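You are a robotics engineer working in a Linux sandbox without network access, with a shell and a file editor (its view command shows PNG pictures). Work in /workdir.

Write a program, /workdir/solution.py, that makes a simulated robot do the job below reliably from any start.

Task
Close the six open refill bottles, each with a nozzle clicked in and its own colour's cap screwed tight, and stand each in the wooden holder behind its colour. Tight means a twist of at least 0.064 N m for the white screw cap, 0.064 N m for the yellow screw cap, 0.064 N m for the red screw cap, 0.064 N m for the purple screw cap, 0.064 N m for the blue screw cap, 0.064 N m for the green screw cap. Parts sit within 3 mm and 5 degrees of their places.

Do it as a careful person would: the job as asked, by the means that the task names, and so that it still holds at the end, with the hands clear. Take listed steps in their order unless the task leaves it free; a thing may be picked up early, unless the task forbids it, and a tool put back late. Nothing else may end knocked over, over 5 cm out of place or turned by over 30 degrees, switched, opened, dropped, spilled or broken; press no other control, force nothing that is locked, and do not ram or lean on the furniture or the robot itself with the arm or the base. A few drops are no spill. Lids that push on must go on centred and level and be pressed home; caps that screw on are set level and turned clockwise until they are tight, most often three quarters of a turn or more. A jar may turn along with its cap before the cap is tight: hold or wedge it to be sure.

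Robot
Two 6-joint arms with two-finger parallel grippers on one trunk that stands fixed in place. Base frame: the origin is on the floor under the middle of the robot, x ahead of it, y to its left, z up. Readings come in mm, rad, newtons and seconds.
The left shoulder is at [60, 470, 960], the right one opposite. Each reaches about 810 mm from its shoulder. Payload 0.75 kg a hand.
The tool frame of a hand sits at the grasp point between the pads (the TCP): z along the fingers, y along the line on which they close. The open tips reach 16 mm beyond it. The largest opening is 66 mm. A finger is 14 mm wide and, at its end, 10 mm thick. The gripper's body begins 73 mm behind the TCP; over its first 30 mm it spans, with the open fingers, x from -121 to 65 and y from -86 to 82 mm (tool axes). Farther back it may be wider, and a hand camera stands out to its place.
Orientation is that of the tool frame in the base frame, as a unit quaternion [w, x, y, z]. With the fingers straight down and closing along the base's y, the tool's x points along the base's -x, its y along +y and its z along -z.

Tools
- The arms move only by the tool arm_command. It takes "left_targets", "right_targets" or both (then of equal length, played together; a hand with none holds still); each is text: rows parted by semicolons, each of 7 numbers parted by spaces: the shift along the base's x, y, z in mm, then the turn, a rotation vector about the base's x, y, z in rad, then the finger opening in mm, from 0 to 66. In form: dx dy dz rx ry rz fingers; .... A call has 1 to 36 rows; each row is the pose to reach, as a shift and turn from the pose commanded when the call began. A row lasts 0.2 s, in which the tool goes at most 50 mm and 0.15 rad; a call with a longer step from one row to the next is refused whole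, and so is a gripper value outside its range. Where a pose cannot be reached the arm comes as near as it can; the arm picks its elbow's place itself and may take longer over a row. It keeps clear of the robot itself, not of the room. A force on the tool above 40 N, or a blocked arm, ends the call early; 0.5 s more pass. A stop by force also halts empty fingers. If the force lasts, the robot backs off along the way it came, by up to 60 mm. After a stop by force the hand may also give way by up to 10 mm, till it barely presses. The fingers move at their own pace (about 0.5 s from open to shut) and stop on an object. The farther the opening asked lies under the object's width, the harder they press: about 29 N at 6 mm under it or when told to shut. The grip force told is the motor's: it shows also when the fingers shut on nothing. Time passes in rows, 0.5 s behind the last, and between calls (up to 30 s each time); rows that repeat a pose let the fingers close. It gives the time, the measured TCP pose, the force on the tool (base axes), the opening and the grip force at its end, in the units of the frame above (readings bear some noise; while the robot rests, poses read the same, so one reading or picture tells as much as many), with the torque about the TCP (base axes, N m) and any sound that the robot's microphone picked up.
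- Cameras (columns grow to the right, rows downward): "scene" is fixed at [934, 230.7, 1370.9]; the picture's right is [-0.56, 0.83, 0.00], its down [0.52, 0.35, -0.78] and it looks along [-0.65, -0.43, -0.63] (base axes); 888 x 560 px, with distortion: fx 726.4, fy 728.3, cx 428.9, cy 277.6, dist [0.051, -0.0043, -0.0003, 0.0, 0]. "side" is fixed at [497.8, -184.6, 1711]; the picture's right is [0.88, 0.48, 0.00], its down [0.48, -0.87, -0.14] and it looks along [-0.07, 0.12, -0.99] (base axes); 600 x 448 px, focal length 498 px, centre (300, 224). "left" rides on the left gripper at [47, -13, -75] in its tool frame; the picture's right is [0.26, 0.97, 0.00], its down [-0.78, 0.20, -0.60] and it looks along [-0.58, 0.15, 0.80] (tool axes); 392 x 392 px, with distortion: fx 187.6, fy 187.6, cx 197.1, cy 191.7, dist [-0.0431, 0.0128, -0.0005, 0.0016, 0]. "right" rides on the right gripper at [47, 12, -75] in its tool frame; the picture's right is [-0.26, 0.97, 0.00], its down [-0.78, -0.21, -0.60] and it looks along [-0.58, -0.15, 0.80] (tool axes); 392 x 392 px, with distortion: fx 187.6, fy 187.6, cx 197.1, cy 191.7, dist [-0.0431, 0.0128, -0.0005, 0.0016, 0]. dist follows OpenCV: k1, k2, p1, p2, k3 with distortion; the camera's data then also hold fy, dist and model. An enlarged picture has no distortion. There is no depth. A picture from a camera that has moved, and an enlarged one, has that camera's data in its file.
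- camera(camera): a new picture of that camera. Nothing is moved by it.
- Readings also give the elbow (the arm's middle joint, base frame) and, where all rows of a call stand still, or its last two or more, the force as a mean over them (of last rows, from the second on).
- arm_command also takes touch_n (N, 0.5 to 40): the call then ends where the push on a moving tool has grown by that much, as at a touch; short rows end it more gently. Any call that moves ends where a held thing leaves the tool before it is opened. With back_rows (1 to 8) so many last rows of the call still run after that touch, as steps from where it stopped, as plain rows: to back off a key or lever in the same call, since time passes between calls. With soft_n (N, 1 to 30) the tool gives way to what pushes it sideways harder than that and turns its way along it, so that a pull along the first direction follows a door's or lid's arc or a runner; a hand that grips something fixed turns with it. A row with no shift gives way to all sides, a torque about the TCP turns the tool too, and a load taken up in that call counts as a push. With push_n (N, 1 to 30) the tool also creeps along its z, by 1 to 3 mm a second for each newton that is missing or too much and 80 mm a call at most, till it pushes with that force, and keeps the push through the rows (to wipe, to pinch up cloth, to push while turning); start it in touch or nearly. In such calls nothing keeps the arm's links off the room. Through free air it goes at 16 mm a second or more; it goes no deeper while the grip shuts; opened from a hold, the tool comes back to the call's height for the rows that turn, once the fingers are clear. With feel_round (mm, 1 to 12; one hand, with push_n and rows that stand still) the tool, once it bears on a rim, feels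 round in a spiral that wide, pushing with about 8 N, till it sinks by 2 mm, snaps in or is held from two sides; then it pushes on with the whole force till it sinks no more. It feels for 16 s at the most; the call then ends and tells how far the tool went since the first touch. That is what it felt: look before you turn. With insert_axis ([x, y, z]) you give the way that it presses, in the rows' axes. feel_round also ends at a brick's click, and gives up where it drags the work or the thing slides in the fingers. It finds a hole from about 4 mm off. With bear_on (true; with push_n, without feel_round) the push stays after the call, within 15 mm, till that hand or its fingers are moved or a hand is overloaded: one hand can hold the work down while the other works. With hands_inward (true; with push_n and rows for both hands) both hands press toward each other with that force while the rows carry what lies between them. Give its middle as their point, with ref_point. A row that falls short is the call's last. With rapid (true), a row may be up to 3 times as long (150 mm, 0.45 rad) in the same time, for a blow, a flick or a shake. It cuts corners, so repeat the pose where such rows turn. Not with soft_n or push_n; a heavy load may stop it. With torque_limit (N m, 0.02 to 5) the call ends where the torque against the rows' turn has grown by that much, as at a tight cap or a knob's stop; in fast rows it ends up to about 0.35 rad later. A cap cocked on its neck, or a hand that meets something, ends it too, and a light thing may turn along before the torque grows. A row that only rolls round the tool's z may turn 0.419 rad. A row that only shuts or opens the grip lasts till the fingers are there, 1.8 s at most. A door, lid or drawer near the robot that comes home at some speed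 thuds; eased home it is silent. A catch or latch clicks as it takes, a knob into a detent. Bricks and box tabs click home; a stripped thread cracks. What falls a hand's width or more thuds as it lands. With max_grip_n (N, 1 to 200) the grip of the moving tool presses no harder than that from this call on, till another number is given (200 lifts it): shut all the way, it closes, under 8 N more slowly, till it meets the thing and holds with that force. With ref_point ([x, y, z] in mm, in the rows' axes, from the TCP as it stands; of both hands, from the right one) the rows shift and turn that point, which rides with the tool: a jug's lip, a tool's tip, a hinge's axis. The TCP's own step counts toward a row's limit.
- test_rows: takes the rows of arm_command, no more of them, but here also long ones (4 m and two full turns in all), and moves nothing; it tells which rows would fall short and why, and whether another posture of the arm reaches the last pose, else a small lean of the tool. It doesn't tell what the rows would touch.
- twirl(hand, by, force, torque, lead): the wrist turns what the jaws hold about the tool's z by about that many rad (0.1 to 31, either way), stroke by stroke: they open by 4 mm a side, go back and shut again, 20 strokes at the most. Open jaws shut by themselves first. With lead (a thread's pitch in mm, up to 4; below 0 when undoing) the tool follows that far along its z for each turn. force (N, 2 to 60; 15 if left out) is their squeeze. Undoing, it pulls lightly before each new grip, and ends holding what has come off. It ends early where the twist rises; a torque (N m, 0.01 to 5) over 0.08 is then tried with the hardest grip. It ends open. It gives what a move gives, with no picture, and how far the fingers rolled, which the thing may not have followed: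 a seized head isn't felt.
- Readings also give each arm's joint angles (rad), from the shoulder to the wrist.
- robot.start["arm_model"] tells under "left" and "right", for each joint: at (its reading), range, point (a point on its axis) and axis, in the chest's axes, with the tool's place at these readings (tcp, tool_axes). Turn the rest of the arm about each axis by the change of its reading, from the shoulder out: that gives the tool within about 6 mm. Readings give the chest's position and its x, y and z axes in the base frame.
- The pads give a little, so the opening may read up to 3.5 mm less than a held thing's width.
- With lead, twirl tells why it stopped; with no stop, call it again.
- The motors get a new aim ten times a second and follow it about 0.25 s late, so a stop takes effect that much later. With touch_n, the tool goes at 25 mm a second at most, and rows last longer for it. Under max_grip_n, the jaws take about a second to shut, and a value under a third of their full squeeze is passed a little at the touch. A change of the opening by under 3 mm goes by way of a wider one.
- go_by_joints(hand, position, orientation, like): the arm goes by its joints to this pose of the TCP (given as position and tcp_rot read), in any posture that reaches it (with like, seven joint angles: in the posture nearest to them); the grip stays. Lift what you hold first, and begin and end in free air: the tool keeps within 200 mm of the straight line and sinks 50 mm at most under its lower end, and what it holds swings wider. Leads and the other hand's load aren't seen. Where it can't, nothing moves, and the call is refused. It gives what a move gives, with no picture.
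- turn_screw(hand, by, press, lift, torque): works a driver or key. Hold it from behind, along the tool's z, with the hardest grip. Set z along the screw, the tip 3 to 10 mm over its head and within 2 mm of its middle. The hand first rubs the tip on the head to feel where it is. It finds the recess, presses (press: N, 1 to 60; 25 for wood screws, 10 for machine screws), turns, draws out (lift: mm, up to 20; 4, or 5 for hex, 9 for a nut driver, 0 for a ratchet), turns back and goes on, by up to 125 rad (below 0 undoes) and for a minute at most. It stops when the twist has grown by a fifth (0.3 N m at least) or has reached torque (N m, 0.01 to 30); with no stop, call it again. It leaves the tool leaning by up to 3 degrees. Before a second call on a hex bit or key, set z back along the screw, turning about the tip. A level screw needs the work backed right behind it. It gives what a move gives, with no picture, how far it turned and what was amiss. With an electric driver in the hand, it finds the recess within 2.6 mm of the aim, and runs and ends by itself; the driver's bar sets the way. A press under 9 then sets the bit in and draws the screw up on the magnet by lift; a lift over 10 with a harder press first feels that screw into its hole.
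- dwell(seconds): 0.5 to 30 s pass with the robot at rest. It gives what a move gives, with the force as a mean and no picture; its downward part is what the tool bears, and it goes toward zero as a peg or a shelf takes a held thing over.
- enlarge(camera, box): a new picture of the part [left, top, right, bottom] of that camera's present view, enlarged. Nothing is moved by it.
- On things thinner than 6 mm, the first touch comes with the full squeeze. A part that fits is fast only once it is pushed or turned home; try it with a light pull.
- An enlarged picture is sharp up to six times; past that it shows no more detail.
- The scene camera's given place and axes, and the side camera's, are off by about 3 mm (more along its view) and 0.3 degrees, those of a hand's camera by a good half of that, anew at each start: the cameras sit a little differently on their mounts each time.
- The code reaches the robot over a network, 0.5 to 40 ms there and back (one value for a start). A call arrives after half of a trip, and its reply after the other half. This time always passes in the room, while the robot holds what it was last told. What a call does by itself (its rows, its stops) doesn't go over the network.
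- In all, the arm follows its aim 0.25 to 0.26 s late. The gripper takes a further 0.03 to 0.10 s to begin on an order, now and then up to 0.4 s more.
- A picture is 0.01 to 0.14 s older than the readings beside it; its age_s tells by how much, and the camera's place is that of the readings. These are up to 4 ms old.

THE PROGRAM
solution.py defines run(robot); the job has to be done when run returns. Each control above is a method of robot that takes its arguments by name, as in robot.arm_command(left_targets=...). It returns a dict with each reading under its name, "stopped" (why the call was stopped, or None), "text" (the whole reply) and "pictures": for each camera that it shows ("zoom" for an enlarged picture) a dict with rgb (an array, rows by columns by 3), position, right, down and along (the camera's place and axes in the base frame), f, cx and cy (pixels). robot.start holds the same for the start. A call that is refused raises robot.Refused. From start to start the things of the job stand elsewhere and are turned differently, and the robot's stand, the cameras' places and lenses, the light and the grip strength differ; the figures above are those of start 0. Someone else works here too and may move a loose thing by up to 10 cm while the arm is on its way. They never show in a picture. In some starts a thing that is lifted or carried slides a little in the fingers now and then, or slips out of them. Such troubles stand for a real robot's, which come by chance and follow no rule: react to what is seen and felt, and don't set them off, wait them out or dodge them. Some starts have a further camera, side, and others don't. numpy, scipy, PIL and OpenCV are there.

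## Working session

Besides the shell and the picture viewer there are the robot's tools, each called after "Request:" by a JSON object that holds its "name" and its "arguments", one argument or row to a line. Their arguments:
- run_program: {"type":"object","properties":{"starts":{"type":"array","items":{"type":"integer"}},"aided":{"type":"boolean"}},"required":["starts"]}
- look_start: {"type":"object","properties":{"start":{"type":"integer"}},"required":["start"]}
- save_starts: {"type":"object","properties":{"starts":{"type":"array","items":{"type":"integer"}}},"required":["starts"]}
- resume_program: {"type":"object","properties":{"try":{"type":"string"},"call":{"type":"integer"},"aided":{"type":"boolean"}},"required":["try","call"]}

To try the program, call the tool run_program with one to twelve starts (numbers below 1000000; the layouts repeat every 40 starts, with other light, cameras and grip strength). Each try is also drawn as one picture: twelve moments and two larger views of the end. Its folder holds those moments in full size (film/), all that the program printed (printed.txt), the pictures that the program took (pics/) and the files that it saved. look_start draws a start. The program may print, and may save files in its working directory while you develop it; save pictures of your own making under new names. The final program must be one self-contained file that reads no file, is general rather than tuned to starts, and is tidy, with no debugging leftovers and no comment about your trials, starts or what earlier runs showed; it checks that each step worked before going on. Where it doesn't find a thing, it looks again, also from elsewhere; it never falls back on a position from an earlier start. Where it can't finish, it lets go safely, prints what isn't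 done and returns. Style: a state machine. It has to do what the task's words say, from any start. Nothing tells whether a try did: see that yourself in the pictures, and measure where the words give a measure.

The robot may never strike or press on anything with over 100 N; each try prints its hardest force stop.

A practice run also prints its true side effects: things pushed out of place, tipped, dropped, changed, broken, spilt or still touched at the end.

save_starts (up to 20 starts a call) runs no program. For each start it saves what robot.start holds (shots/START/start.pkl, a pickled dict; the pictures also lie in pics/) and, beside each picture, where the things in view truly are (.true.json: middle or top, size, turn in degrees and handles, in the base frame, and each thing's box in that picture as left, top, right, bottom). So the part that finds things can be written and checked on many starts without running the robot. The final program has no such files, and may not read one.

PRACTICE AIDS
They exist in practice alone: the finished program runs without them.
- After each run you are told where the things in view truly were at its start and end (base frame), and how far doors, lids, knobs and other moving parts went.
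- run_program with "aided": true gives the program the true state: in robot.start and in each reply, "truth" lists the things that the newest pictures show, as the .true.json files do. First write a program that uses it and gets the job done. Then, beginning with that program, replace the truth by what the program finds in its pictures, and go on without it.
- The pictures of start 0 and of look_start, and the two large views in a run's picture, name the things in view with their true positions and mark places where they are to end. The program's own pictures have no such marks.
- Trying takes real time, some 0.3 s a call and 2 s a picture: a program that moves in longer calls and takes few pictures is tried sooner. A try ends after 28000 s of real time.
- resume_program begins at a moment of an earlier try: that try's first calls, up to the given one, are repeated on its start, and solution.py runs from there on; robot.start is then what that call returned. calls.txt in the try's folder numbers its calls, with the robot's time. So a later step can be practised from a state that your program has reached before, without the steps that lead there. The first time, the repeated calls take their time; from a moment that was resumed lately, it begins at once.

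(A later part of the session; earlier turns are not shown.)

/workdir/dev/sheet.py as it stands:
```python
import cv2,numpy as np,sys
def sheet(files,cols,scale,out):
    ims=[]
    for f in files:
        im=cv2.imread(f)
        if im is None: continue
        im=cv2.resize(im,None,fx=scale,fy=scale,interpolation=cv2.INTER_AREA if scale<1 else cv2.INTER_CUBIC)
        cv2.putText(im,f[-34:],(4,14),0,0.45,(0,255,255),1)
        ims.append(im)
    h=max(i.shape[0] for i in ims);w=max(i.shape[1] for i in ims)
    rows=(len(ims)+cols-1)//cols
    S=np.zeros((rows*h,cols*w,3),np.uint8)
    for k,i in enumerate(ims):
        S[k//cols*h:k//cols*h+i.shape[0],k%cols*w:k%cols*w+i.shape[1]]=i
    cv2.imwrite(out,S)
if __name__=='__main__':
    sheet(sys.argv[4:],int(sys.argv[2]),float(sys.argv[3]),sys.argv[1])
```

View /workdir/view/s1.jpg

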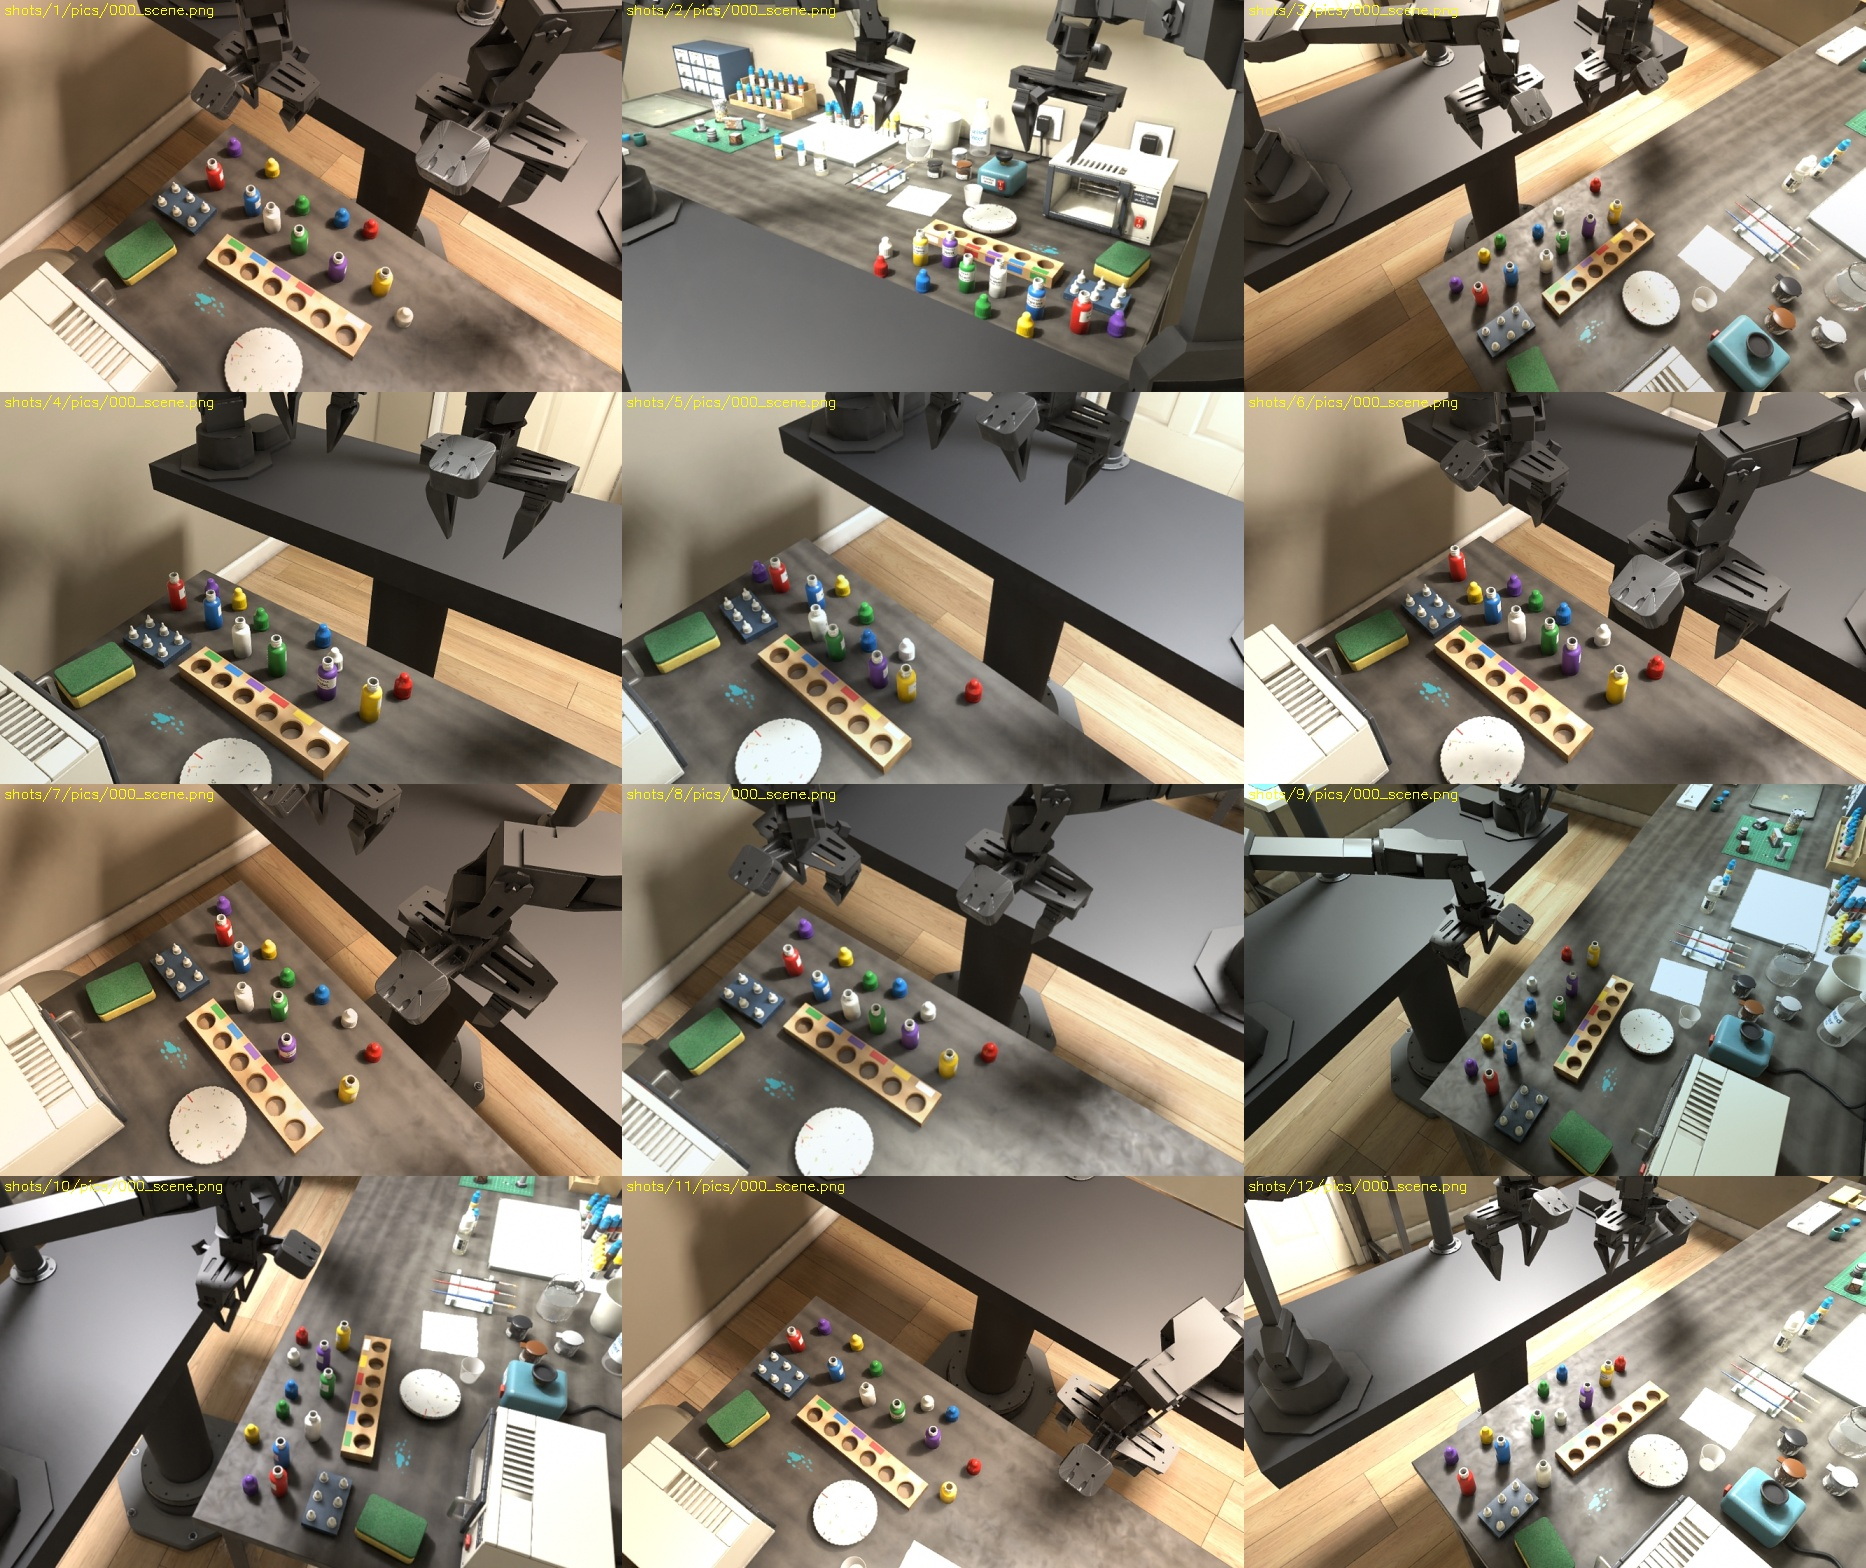

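```bash
cd /workdir; python3 dev/sheet.py view/s2.jpg 4 0.55 shots/{13,14,15,16,17,18,19,20,21,22,23,24,25,26,27,28}/pics/000_scene.png;  python3 dev/sheet.py view/s3.jpg 4 0.55 shots/{29,30,31,32,33,34,35,36,37,38,39}/pics/000_scene.png; python3 dev/sheet.py view/s4.jpg 4 0.8 shots/{1,2,9,16,18,25,32,35}/pics/000_side.png
```

```text
(no output)
```

View /workdir/view/s2.jpg

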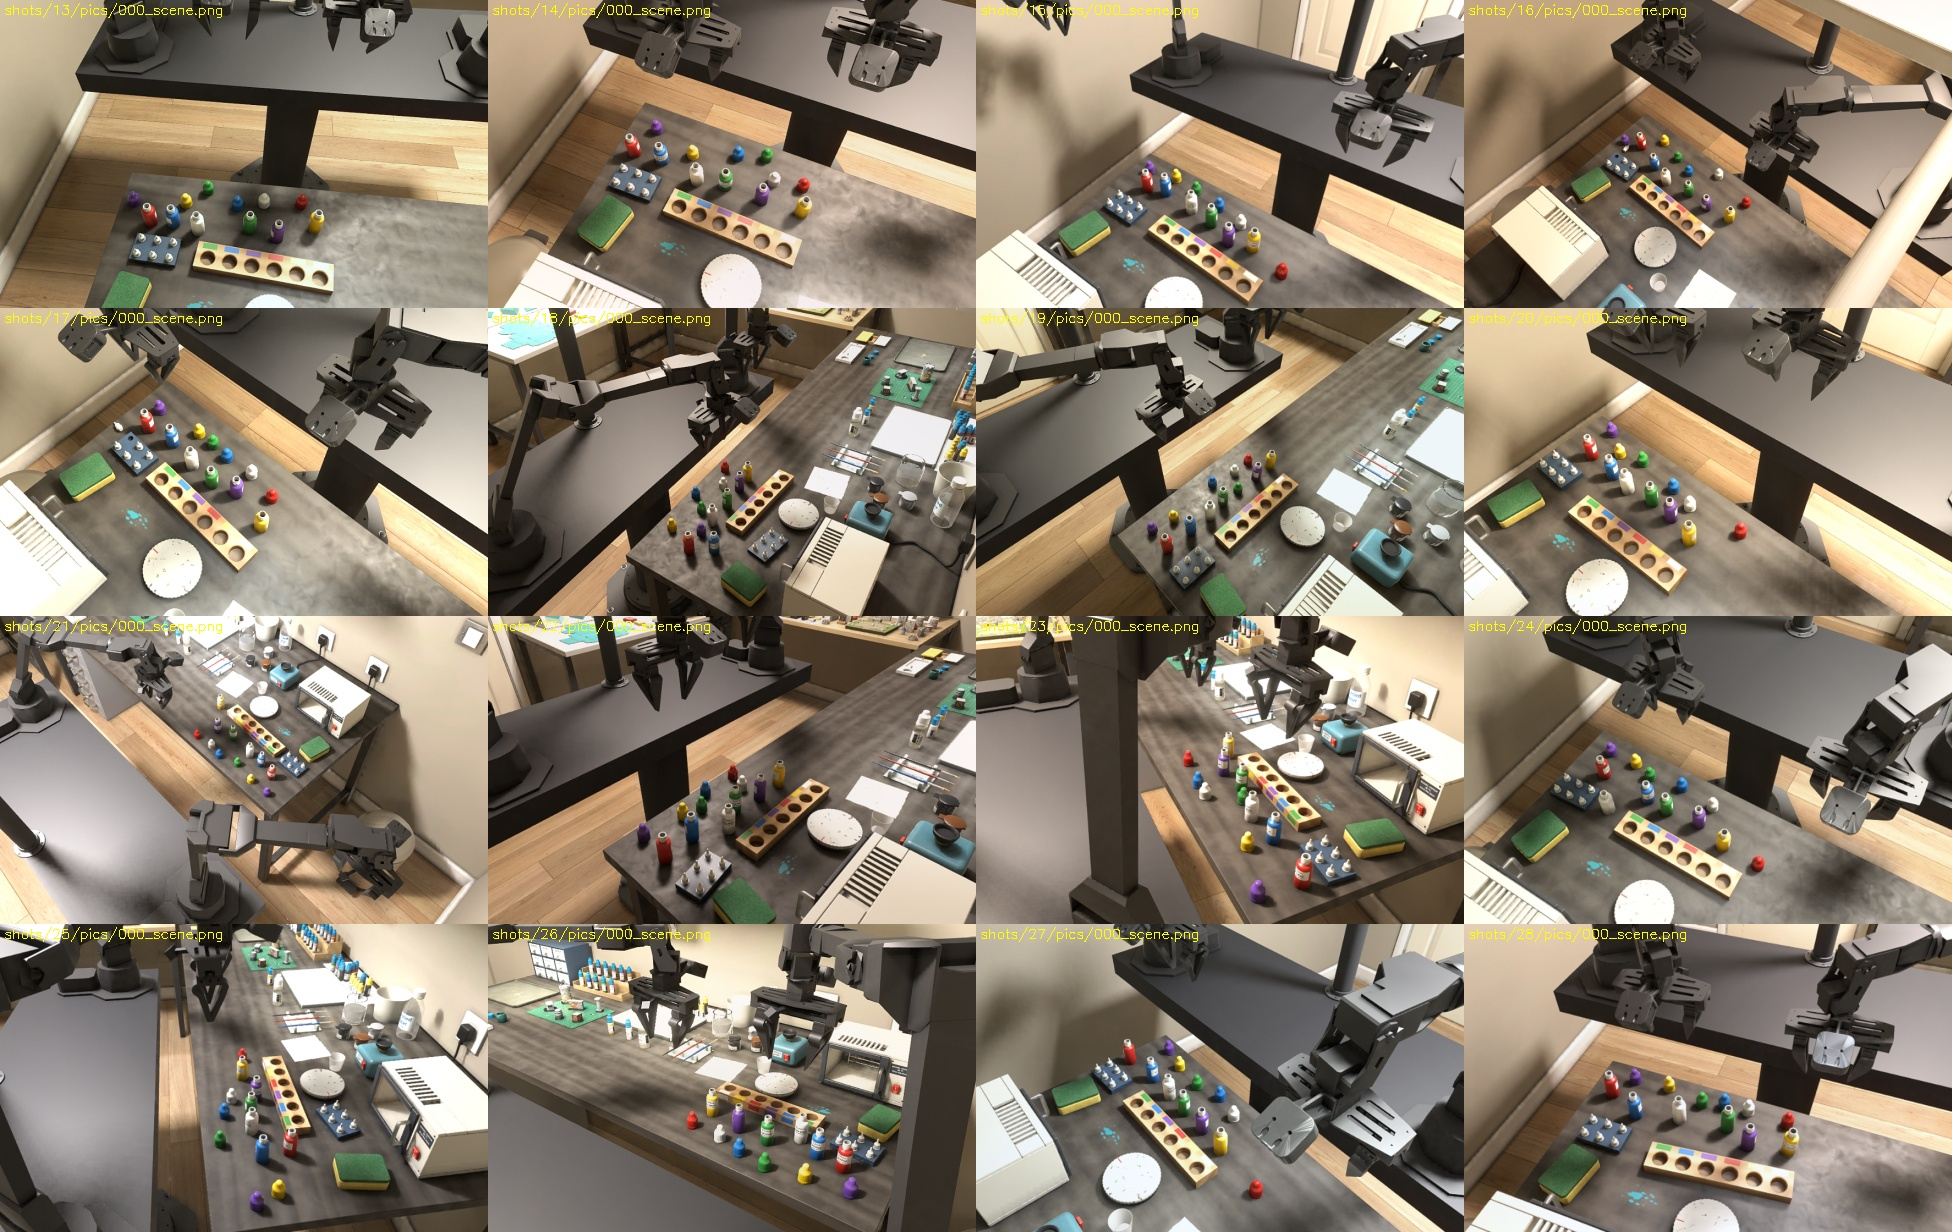

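View /workdir/view/s3.jpg

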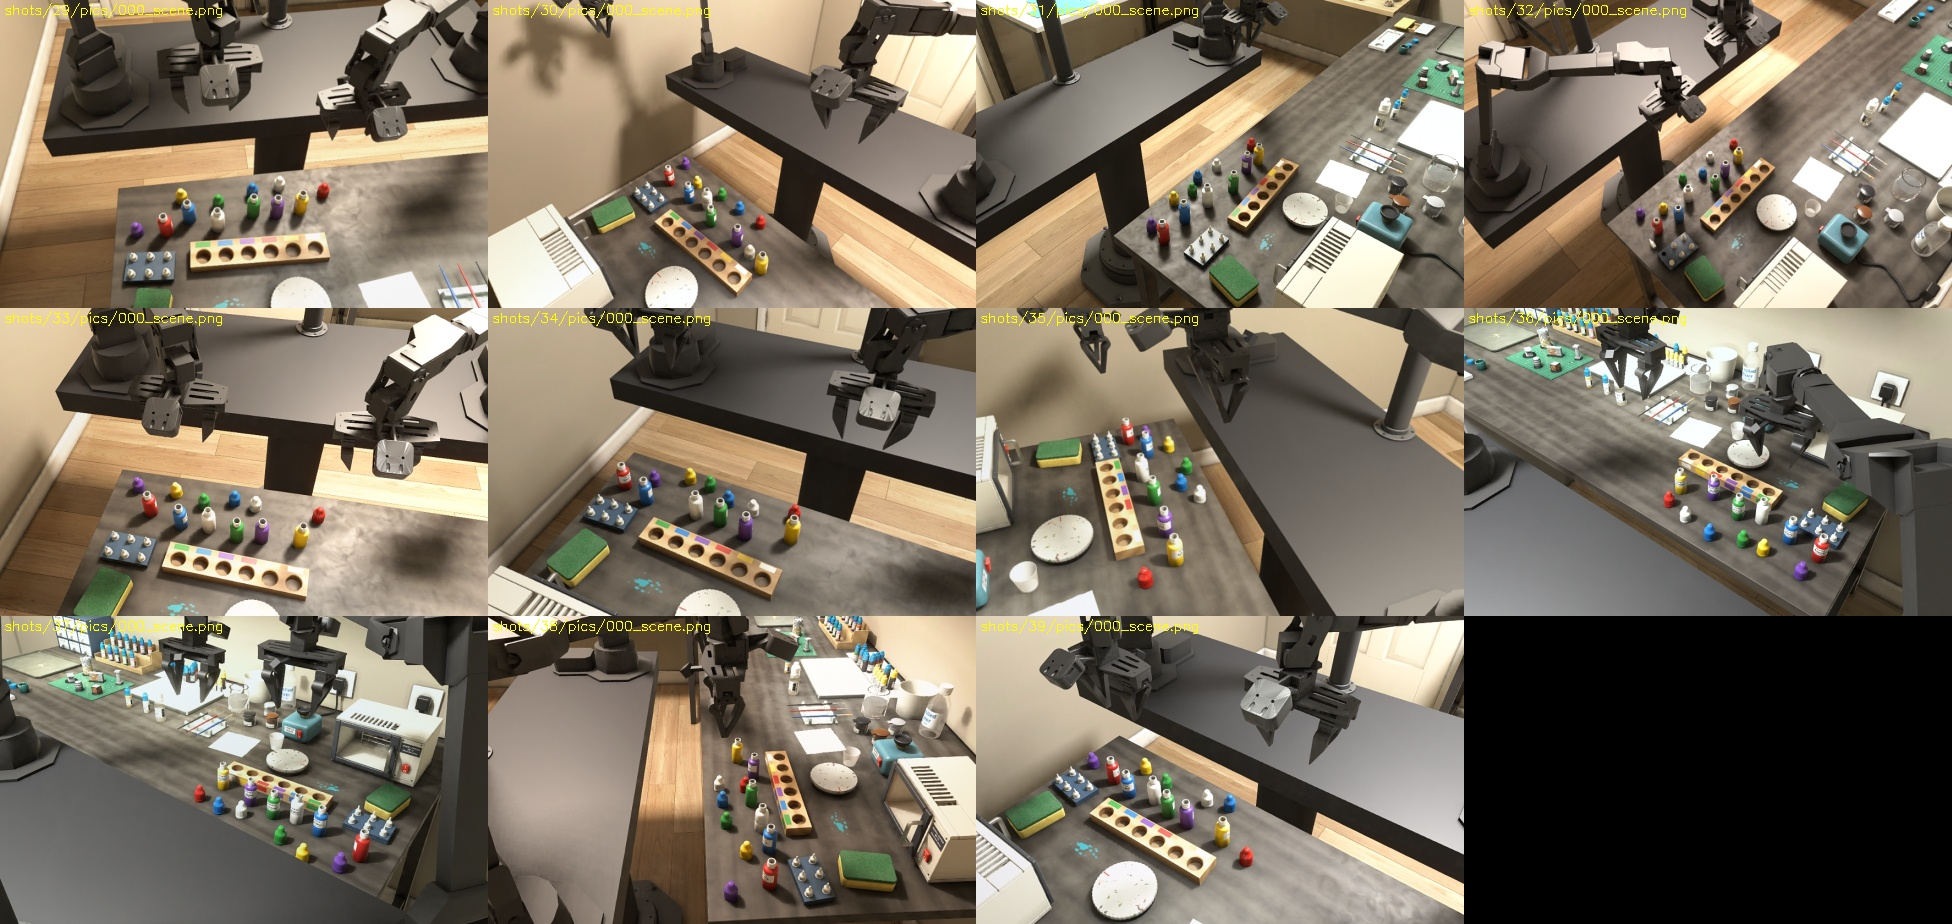

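```bash
cd /workdir; python3 - <<'E'
import json,pickle,numpy as np
for s in range(40):
    for c in ['scene','side','left','right']:
        d=json.load(open(f'shots/{s}/pics/000_{c}.true.json'))
        for t in d['things']:
            if t['tilt']>0 or (t['name']=='dropper nozzle' and t['centre'][2]!=770): print(s,c,t)
E
python3 - <<'E'
import cv2,numpy as np
a=cv2.imread('/workdir/shots/17/pics/000_scene.png')[150:330,170:400]
b=cv2.imread('/workdir/shots/16/pics/000_scene.png')[200:380,200:430]
cv2.imwrite('/workdir/view/a.jpg',cv2.resize(np.hstack([a,b]),None,fx=3,fy=3,interpolation=cv2.INTER_CUBIC))
E
```

```text
16 scene {'name': 'dropper nozzle', 'centre': [412.0, -293.0, 756.0], 'size': [15.0, 15.0, 31.0], 'yaw': -44.0, 'tilt': 98, 'foot_top_z': [746.0, 767.0], 'box': [288, 262, 302, 276]}
16 side {'name': 'dropper nozzle', 'centre': [412.0, -293.0, 756.0], 'size': [15.0, 15.0, 31.0], 'yaw': -44.0, 'tilt': 98, 'foot_top_z': [746.0, 767.0], 'box': [205, 315, 212, 330]}
16 left {'name': 'dropper nozzle', 'centre': [412.0, -293.0, 756.0], 'size': [15.0, 15.0, 31.0], 'yaw': -44.0, 'tilt': 98, 'foot_top_z': [746.0, 767.0]}
16 right {'name': 'dropper nozzle', 'centre': [412.0, -293.0, 756.0], 'size': [15.0, 15.0, 31.0], 'yaw': -44.0, 'tilt': 98, 'foot_top_z': [746.0, 767.0], 'box': [155, 144, 164, 157]}
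17 scene {'name': 'dropper nozzle', 'centre': [445.0, -430.0, 756.0], 'size': [15.0, 15.0, 31.0], 'yaw': -151.0, 'tilt': 98, 'foot_top_z': [746.0, 767.0], 'box': [207, 207, 223, 223]}
17 side {'name': 'dropper nozzle', 'centre': [445.0, -430.0, 756.0], 'size': [15.0, 15.0, 31.0], 'yaw': -151.0, 'tilt': 98, 'foot_top_z': [746.0, 767.0], 'box': [433, 135, 451, 144]}
17 left {'name': 'dropper nozzle', 'centre': [445.0, -430.0, 756.0], 'size': [15.0, 15.0, 31.0], 'yaw': -151.0, 'tilt': 98, 'foot_top_z': [746.0, 767.0]}
17 right {'name': 'dropper nozzle', 'centre': [445.0, -430.0, 756.0], 'size': [15.0, 15.0, 31.0], 'yaw': -151.0, 'tilt': 98, 'foot_top_z': [746.0, 767.0], 'box': [134, 123, 150, 132]}
32 scene {'name': 'dropper nozzle', 'centre': [456.0, -299.0, 756.0], 'size': [15.0, 15.0, 31.0], 'yaw': -68.0, 'tilt': 98, 'foot_top_z': [746.0, 767.0], 'box': [336, 434, 350, 452]}
32 side {'name': 'dropper nozzle', 'centre': [456.0, -299.0, 756.0], 'size': [15.0, 15.0, 31.0], 'yaw': -68.0, 'tilt': 98, 'foot_top_z': [746.0, 767.0], 'box': [191, 131, 210, 142]}
32 left {'name': 'dropper nozzle', 'centre': [456.0, -299.0, 756.0], 'size': [15.0, 15.0, 31.0], 'yaw': -68.0, 'tilt': 98, 'foot_top_z': [746.0, 767.0]}
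32 right {'name': 'dropper nozzle', 'centre': [456.0, -299.0, 756.0], 'size': [15.0, 15.0, 31.0], 'yaw': -68.0, 'tilt': 98, 'foot_top_z': [746.0, 767.0]}
```

View /workdir/view/a.jpg

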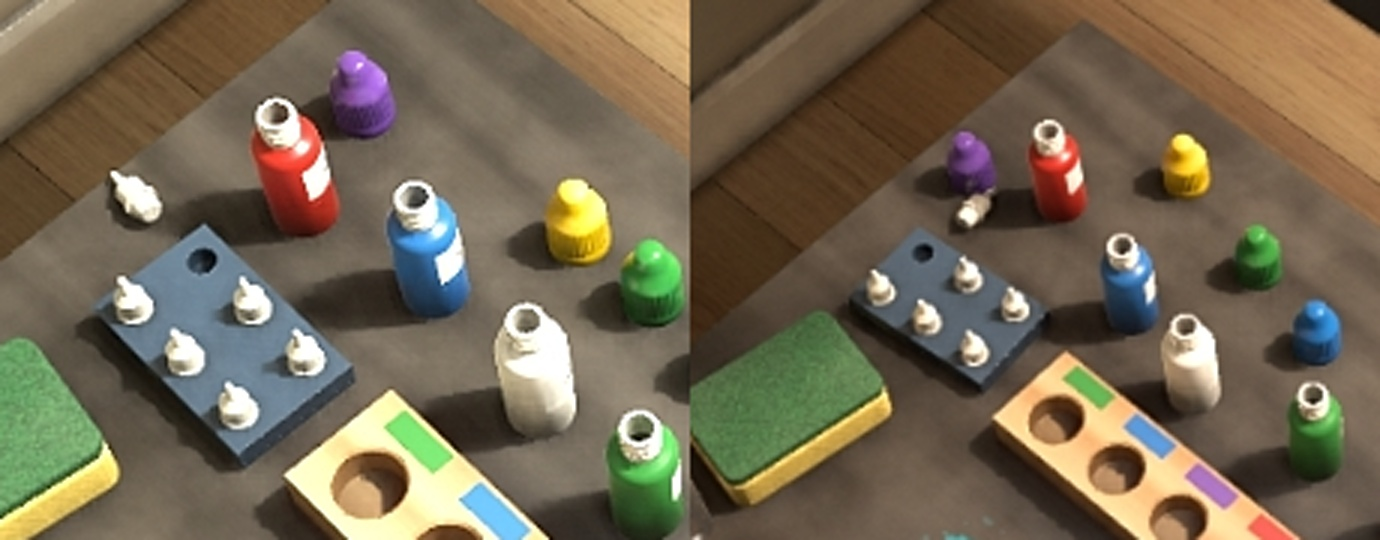

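View /workdir/view/s4.jpg

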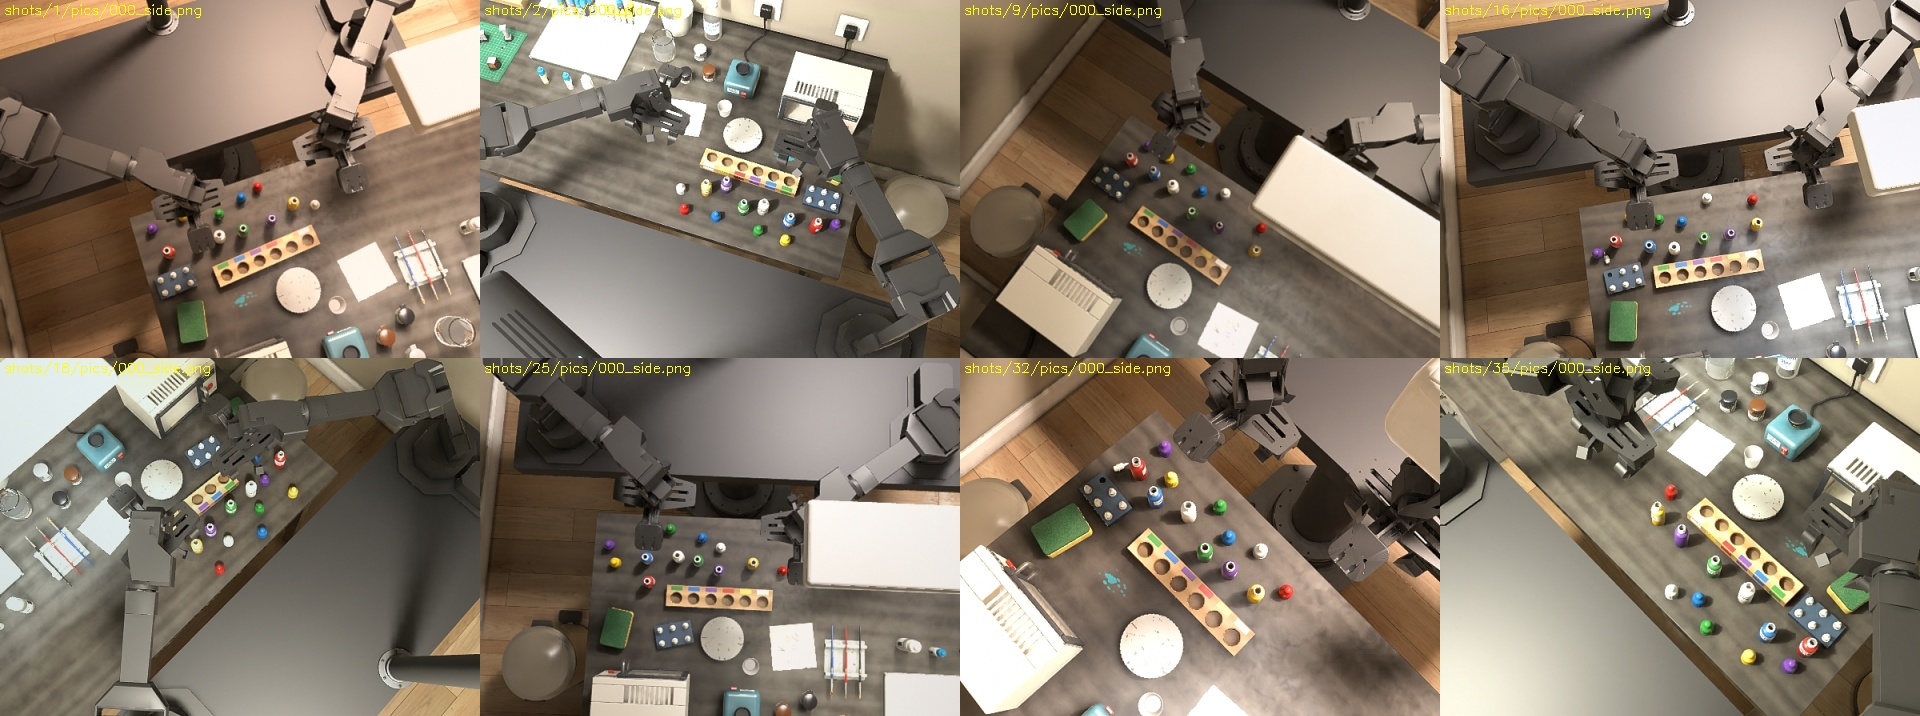

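```bash
cd /workdir; cat > solution.py <<'E'
import numpy as np, time, os, sys, pickle
def show(r):
    print({k:v for k,v in r.items() if k not in ('pictures','text','truth','arm_model')}, list(r.get('pictures',{})))
def run(robot):
    print(os.getcwd(), os.listdir('.'), sys.path, [a for a in dir(robot) if not a.startswith('_')])
    print(len(robot.start['truth']), robot.start['truth'])
    for box in ([170,310,290,410],[470,400,590,500],[270,370,390,470],[240,250,360,350]):
        t=time.time(); r=robot.enlarge(camera='scene',box=box); print(time.time()-t); print(r['text'])
        print({k:(v if k!='rgb' else v.shape) for k,v in r['pictures']['zoom'].items()})
    r=robot.enlarge(camera='side',box=[240,280,340,410]); print(r['text'])
    t=time.time()
    r=robot.arm_command(right_targets='; '.join(f'{40*i} {-25*i} {-35*i} 0 0 0 66' for i in range(1,6)))
    print(time.time()-t); print(r['text']); show(r)
    t=time.time(); r=robot.camera(camera='right'); print(time.time()-t); print(r['text']); show(r); print(r.get('truth'))
    r=robot.enlarge(camera='right',box=[100,100,300,300]); print(r['text'])
    print({k:(v if k!='rgb' else v.shape) for k,v in r['pictures']['zoom'].items()})
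    r=robot.enlarge(camera='right',box=[0,0,392,392]); print(r['text'])
    print({k:(v if k!='rgb' else v.shape) for k,v in r['pictures']['zoom'].items()})
    r=robot.camera(camera='scene')
    t=time.time();r=robot.dwell(seconds=1); print(time.time()-t);print(r['text'])
    r=robot.arm_command(right_targets='0 0 0 0 0 0 0')
    print(r['text'])
    r=robot.enlarge(camera='right',box=[0,0,392,392])
    r=robot.test_rows(right_targets='500 0 0 0 0 0 0'); print(r)
E
```

```text
(no output)
```

Request:
{"name": "run_program", "arguments": {
  "starts": [0],
  "aided": true
}}

```text
start 0: the program crashed; ended at 0 s after 6 calls; force stops 0; side effects: none; picture: runs/003_start0/film.png
truly, at the start (base frame, mm): wooden bottle holder middle [582.0, -60.0, 762.0], turned -92.0 degrees; white refill bottle middle [497.0, -163.0, 785.0], turned -93.0 degrees; yellow refill bottle middle [502.0, 71.0, 785.0], turned -84.0 degrees; red refill bottle middle [476.0, -318.0, 785.0], turned 101.0 degrees; purple refill bottle middle [496.0, -60.0, 785.0], turned -61.0 degrees; blue refill bottle middle [498.0, -242.0, 785.0], turned -79.0 degrees; green refill bottle middle [513.0, -115.0, 785.0], turned -66.0 degrees; dropper nozzle middle [553.0, -274.0, 770.0], turned -90.0 degrees; white screw cap middle [409.0, -42.0, 770.0], turned -102.0 degrees; dropper nozzle middle [553.0, -308.0, 770.0], turned -90.0 degrees; yellow screw cap middle [451.0, -249.0, 770.0], turned -81.0 degrees; dropper nozzle middle [553.0, -342.0, 770.0], turned -90.0 degrees; red screw cap middle [497.0, 5.0, 770.0], turned -166.0 degrees; dropper nozzle middle [587.0, -274.0, 770.0], turned -90.0 degrees; purple screw cap middle [401.0, -325.0, 770.0], turned -96.0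 degrees; dropper nozzle middle [587.0, -308.0, 770.0], turned -90.0 degrees
truly, at the end (base frame, mm): wooden bottle holder middle [582.0, -60.0, 762.0], turned -92.0 degrees; white refill bottle middle [497.0, -163.0, 785.0], turned -93.0 degrees; yellow refill bottle middle [502.0, 71.0, 785.0], turned -84.0 degrees; red refill bottle middle [476.0, -318.0, 785.0], turned 101.0 degrees; purple refill bottle middle [496.0, -60.0, 785.0], turned -61.0 degrees; blue refill bottle middle [498.0, -242.0, 785.0], turned -79.0 degrees; green refill bottle middle [513.0, -115.0, 785.0], turned -66.0 degrees; dropper nozzle middle [553.0, -274.0, 770.0], turned -90.0 degrees; white screw cap middle [409.0, -42.0, 770.0], turned -102.0 degrees; dropper nozzle middle [553.0, -308.0, 770.0], turned -90.0 degrees; yellow screw cap middle [451.0, -249.0, 770.0], turned -81.0 degrees; dropper nozzle middle [553.0, -342.0, 770.0], turned -90.0 degrees; red screw cap middle [497.0, 5.0, 770.0], turned -166.0 degrees; dropper nozzle middle [587.0, -274.0, 770.0], turned -90.0 degrees; purple screw cap middle [401.0, -325.0, 770.0], turned -96.0 degrees; dropper nozzle middle [587.0, -308.0, 770.0], turned -90.0 degrees
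 [25.0, 25.0, 40.0], 'yaw': -166.0, 'tilt': 0, 'foot_top_z': [750.0, 790.0]}, {'name': 'dropper nozzle', 'centre': [587.0, -274.0, 770.0], 'size': [15.0, 15.0, 31.0], 'yaw': -90.0, 'tilt': 0, 'foot_top_z': [755.0, 786.0]}, {'name': 'purple screw cap', 'centre': [401.0, -325.0, 770.0], 'size': [25.0, 25.0, 40.0], 'yaw': -96.0, 'tilt': 0, 'foot_top_z': [750.0, 790.0]}, {'name': 'dropper nozzle', 'centre': [587.0, -308.0, 770.0], 'size': [15.0, 15.0, 31.0], 'yaw': -90.0, 'tilt': 0, 'foot_top_z': [755.0, 786.0]}]
1.6457009315490723
5.65 times; it has an f, cx and cy of its own
{'position': array([ 934. ,  230.7, 1370.9]), 'right': array([-0.5559,  0.8313,  0.    ]), 'down': array([ 0.5234,  0.35  , -0.7769]), 'along': array([-0.6458, -0.4319, -0.6296]), 'f': 4106.4, 'cx': 1562.3, 'cy': -181.8, 'age_s': 0.017, 'rgb': (562, 888, 3)}
1.089794397354126
5.67 times; it has an f, cx and cy of its own
{'position': array([ 934. ,  230.7, 1370.9]), 'right': array([-0.5559,  0.8313,  0.    ]), 'down': array([ 0.5234,  0.35  , -0.7769]), 'along': array([-0.6458, -0.4319, -0.6296]), 'f': 4116.6, 'cx': -126.6, 'cy': -689.4, 'age_s': 0.014, 'rgb': (562, 888, 3)}
1.0978827476501465
5.66 times; it has an f, cx and cy of its own
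{'position': array([ 934. ,  230.7, 1370.9]), 'right': array([-0.5559,  0.8313,  0.    ]), 'down': array([ 0.5234,  0.35  , -0.7769]), 'along': array([-0.6458, -0.4319, -0.6296]), 'f': 4109.8, 'cx': 1001.7, 'cy': -519.8, 'age_s': 0.02, 'rgb': (562, 888, 3)}
1.165327548980713
5.64 times; it has an f, cx and cy of its own
{'position': array([ 934. ,  230.7, 1370.9]), 'right': array([-0.5559,  0.8313,  0.    ]), 'down': array([ 0.5234,  0.35  , -0.7769]), 'along': array([-0.6458, -0.4319, -0.6296]), 'f': 4099.7, 'cx': 1169.6, 'cy': 155.1, 'age_s': 0.027, 'rgb': (562, 888, 3)}
3.45 times; it has an f, cx and cy of its own
Traceback (most recent call last):
  File "solution.py", line 12, in run
    r=robot.arm_command(right_targets='; '.join(f'{40*i} {-25*i} {-35*i} 0 0 0 66' for i in range(1,6)))
Refused: row 1 steps farther than a row can; nothing moved
```

```bash
cd /workdir; ls -R runs/003_start0 | head -50; head -c 700 runs/003_start0/printed.txt; cat runs/003_start0/calls.txt; python3 dev/sheet.py view/a.jpg 2 1 runs/003_start0/pics/*zoom*.png
```

```text
runs/003_start0:
calls.txt
film
film.png
pics
printed.txt
solution.py

runs/003_start0/film:
00_0s.png
01_0s.png
02_0s.png
03_0s.png
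04_0s.png
05_0s.png
06_0s.png
07_0s.png
08_0s.png
09_0s.png
10_0s.png
11_0s.png

runs/003_start0/pics:
000_left.json
000_left.png
000_right.json
000_right.png
000_scene.json
000_scene.png
000_side.json
000_side.png
001_zoom.json
001_zoom.png
002_zoom.json
002_zoom.png
003_zoom.json
003_zoom.png
004_zoom.json
004_zoom.png
005_zoom.json
005_zoom.png
16 [{'name': 'wooden bottle holder', 'centre': [582.0, -60.0, 762.0], 'size': [276.0, 54.0, 24.0], 'yaw': -92.0, 'tilt': 0, 'foot_top_z': [750.0, 774.0]}, {'name': 'white refill bottle', 'centre': [497.0, -163.0, 7851 0.1 s enlarge
2 0.1 s enlarge
3 0.1 s enlarge
4 0.2 s enlarge
5 0.2 s enlarge
```

View /workdir/view/a.jpg

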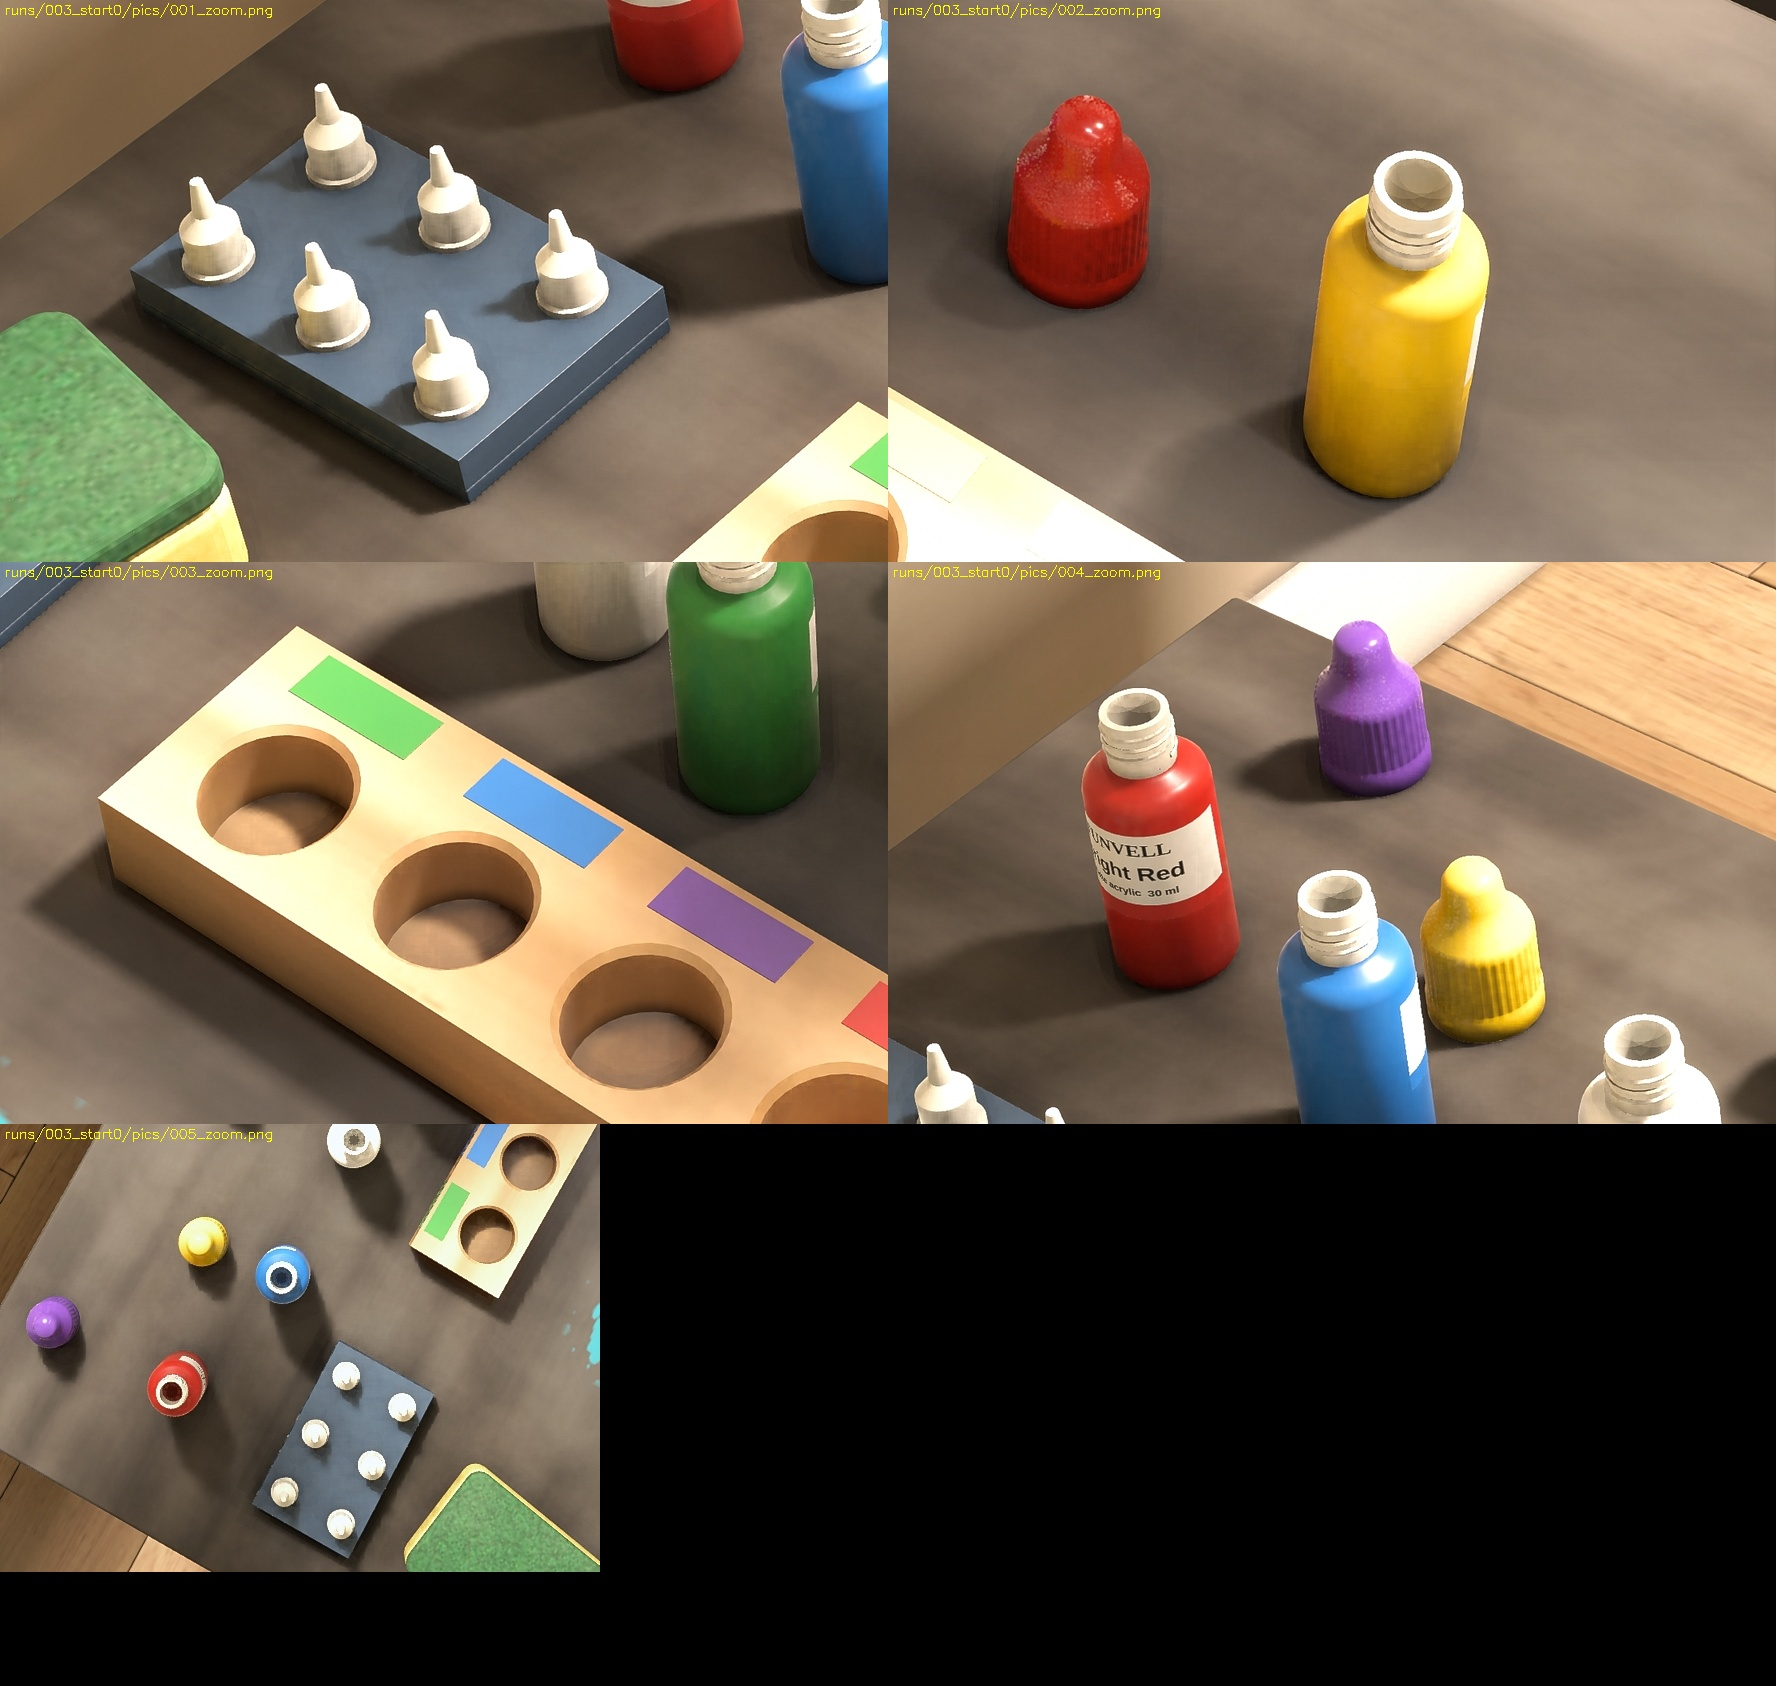

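```bash
cd /workdir; cat > dev/base.py <<'E'
import numpy as np, time
from scipy.spatial.transform import Rotation as Rot
np.set_printoptions(precision=2,suppress=True,linewidth=200)
def q2R(q): return Rot.from_quat([q[1],q[2],q[3],q[0]]).as_matrix()
DOWN=np.diag([-1.,1,-1])
def Rz(a): return Rot.from_rotvec([0,0,a]).as_matrix()
def Ry(a): return Rot.from_rotvec([0,a,0]).as_matrix()
def Rx(a): return Rot.from_rotvec([a,0,0]).as_matrix()
def rv(R): return Rot.from_matrix(R).as_rotvec()
class Arm:
    def __init__(s,robot,side):
        s.robot=robot;s.side=side;r=robot.start
        s.read(r); s.cp=s.p.copy(); s.cR=s.R.copy(); s.g=66
    def read(s,r):
        k=s.side
        s.p=np.array(r[k+'_position']);s.R=q2R(r[k+'_tcp_rot']);s.f=np.array(r[k+'_force']);s.m=np.array(r[k+'_moment'])
        s.w=r[k+'_grip_width'];s.gf=r[k+'_grasp_force'];s.q=np.array(r[k+'_joint angles']);s.t=r['clock']
    def go(s,p=None,R=None,g=None,step=40,rstep=0.13,hold=0,**kw):
        p=s.cp if p is None else np.array(p,float); R=s.cR if R is None else R
        if g is not None: s.g=g
        d=p-s.cp; w=rv(R@s.cR.T)
        n=max(1,int(np.ceil(max(np.linalg.norm(d)/step,np.linalg.norm(w)/rstep))))
        rows=[np.r_[d*i/n,w*i/n,s.g] for i in range(1,n+1)]; rows+=[rows[-1]]*hold
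        t=time.time()
        r=s.robot.arm_command(**{s.side+'_targets':'; '.join(' '.join(f'{v:.4f}' for v in x) for x in rows)},**kw)
        s.cp=p;s.cR=R;s.read(r)
        print(s.side,'t',s.t,'cmd',p,'err',s.p-p,'rerr',np.degrees(rv(s.R@R.T)),'f',s.f,'m',s.m,'w',s.w,s.gf,'stop',r['stopped'],'real %.1f'%(time.time()-t),list(r.get('pictures',{})))
        return r
E
cat > solution.py <<'E'
import sys; sys.path.insert(0,'/workdir/dev')
from base import *
def run(robot):
    R=Arm(robot,'right');L=Arm(robot,'left')
    r=R.go([520,-290,900],DOWN); print(r['text'])
    t=time.time(); r=robot.camera(camera='right'); print(time.time()-t); print(r['text'],r.keys()); print(len(r.get('truth')))
    r=robot.enlarge(camera='right',box=[100,100,300,300]); print(r['text'])
    print({k:(v if k!='rgb' else v.shape) for k,v in r['pictures']['zoom'].items()})
    r=robot.enlarge(camera='right',box=[0,0,392,392]); print(r['text'])
    print({k:(v if k!='rgb' else v.shape) for k,v in r['pictures']['zoom'].items()})
    t=time.time();r=robot.dwell(seconds=1); print(time.time()-t);print(r['text'])
    R.go([553,-274,830])
    r=robot.camera(camera='right')
    r=robot.enlarge(camera='scene',box=[150,220,380,400])
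    R.go(g=0)
    r=robot.camera(camera='right')
    for i in range(6): R.go(R.cp+[0,1,0])
    for i in range(6): R.go(R.cp+[0,-1,0])
    for i in range(6): R.go(R.cp+[1,0,0])
    for i in range(6): R.go(R.cp+[-1,0,0])
    for i in range(6): R.go(R.cp+[0,0,1])
    for i in range(6): R.go(R.cp+[0,0,-1])
    r=robot.test_rows(right_targets='500 0 0 0 0 0 0'); print(r)
    r=robot.camera(camera='scene')
E
```

```text
(no output)
```

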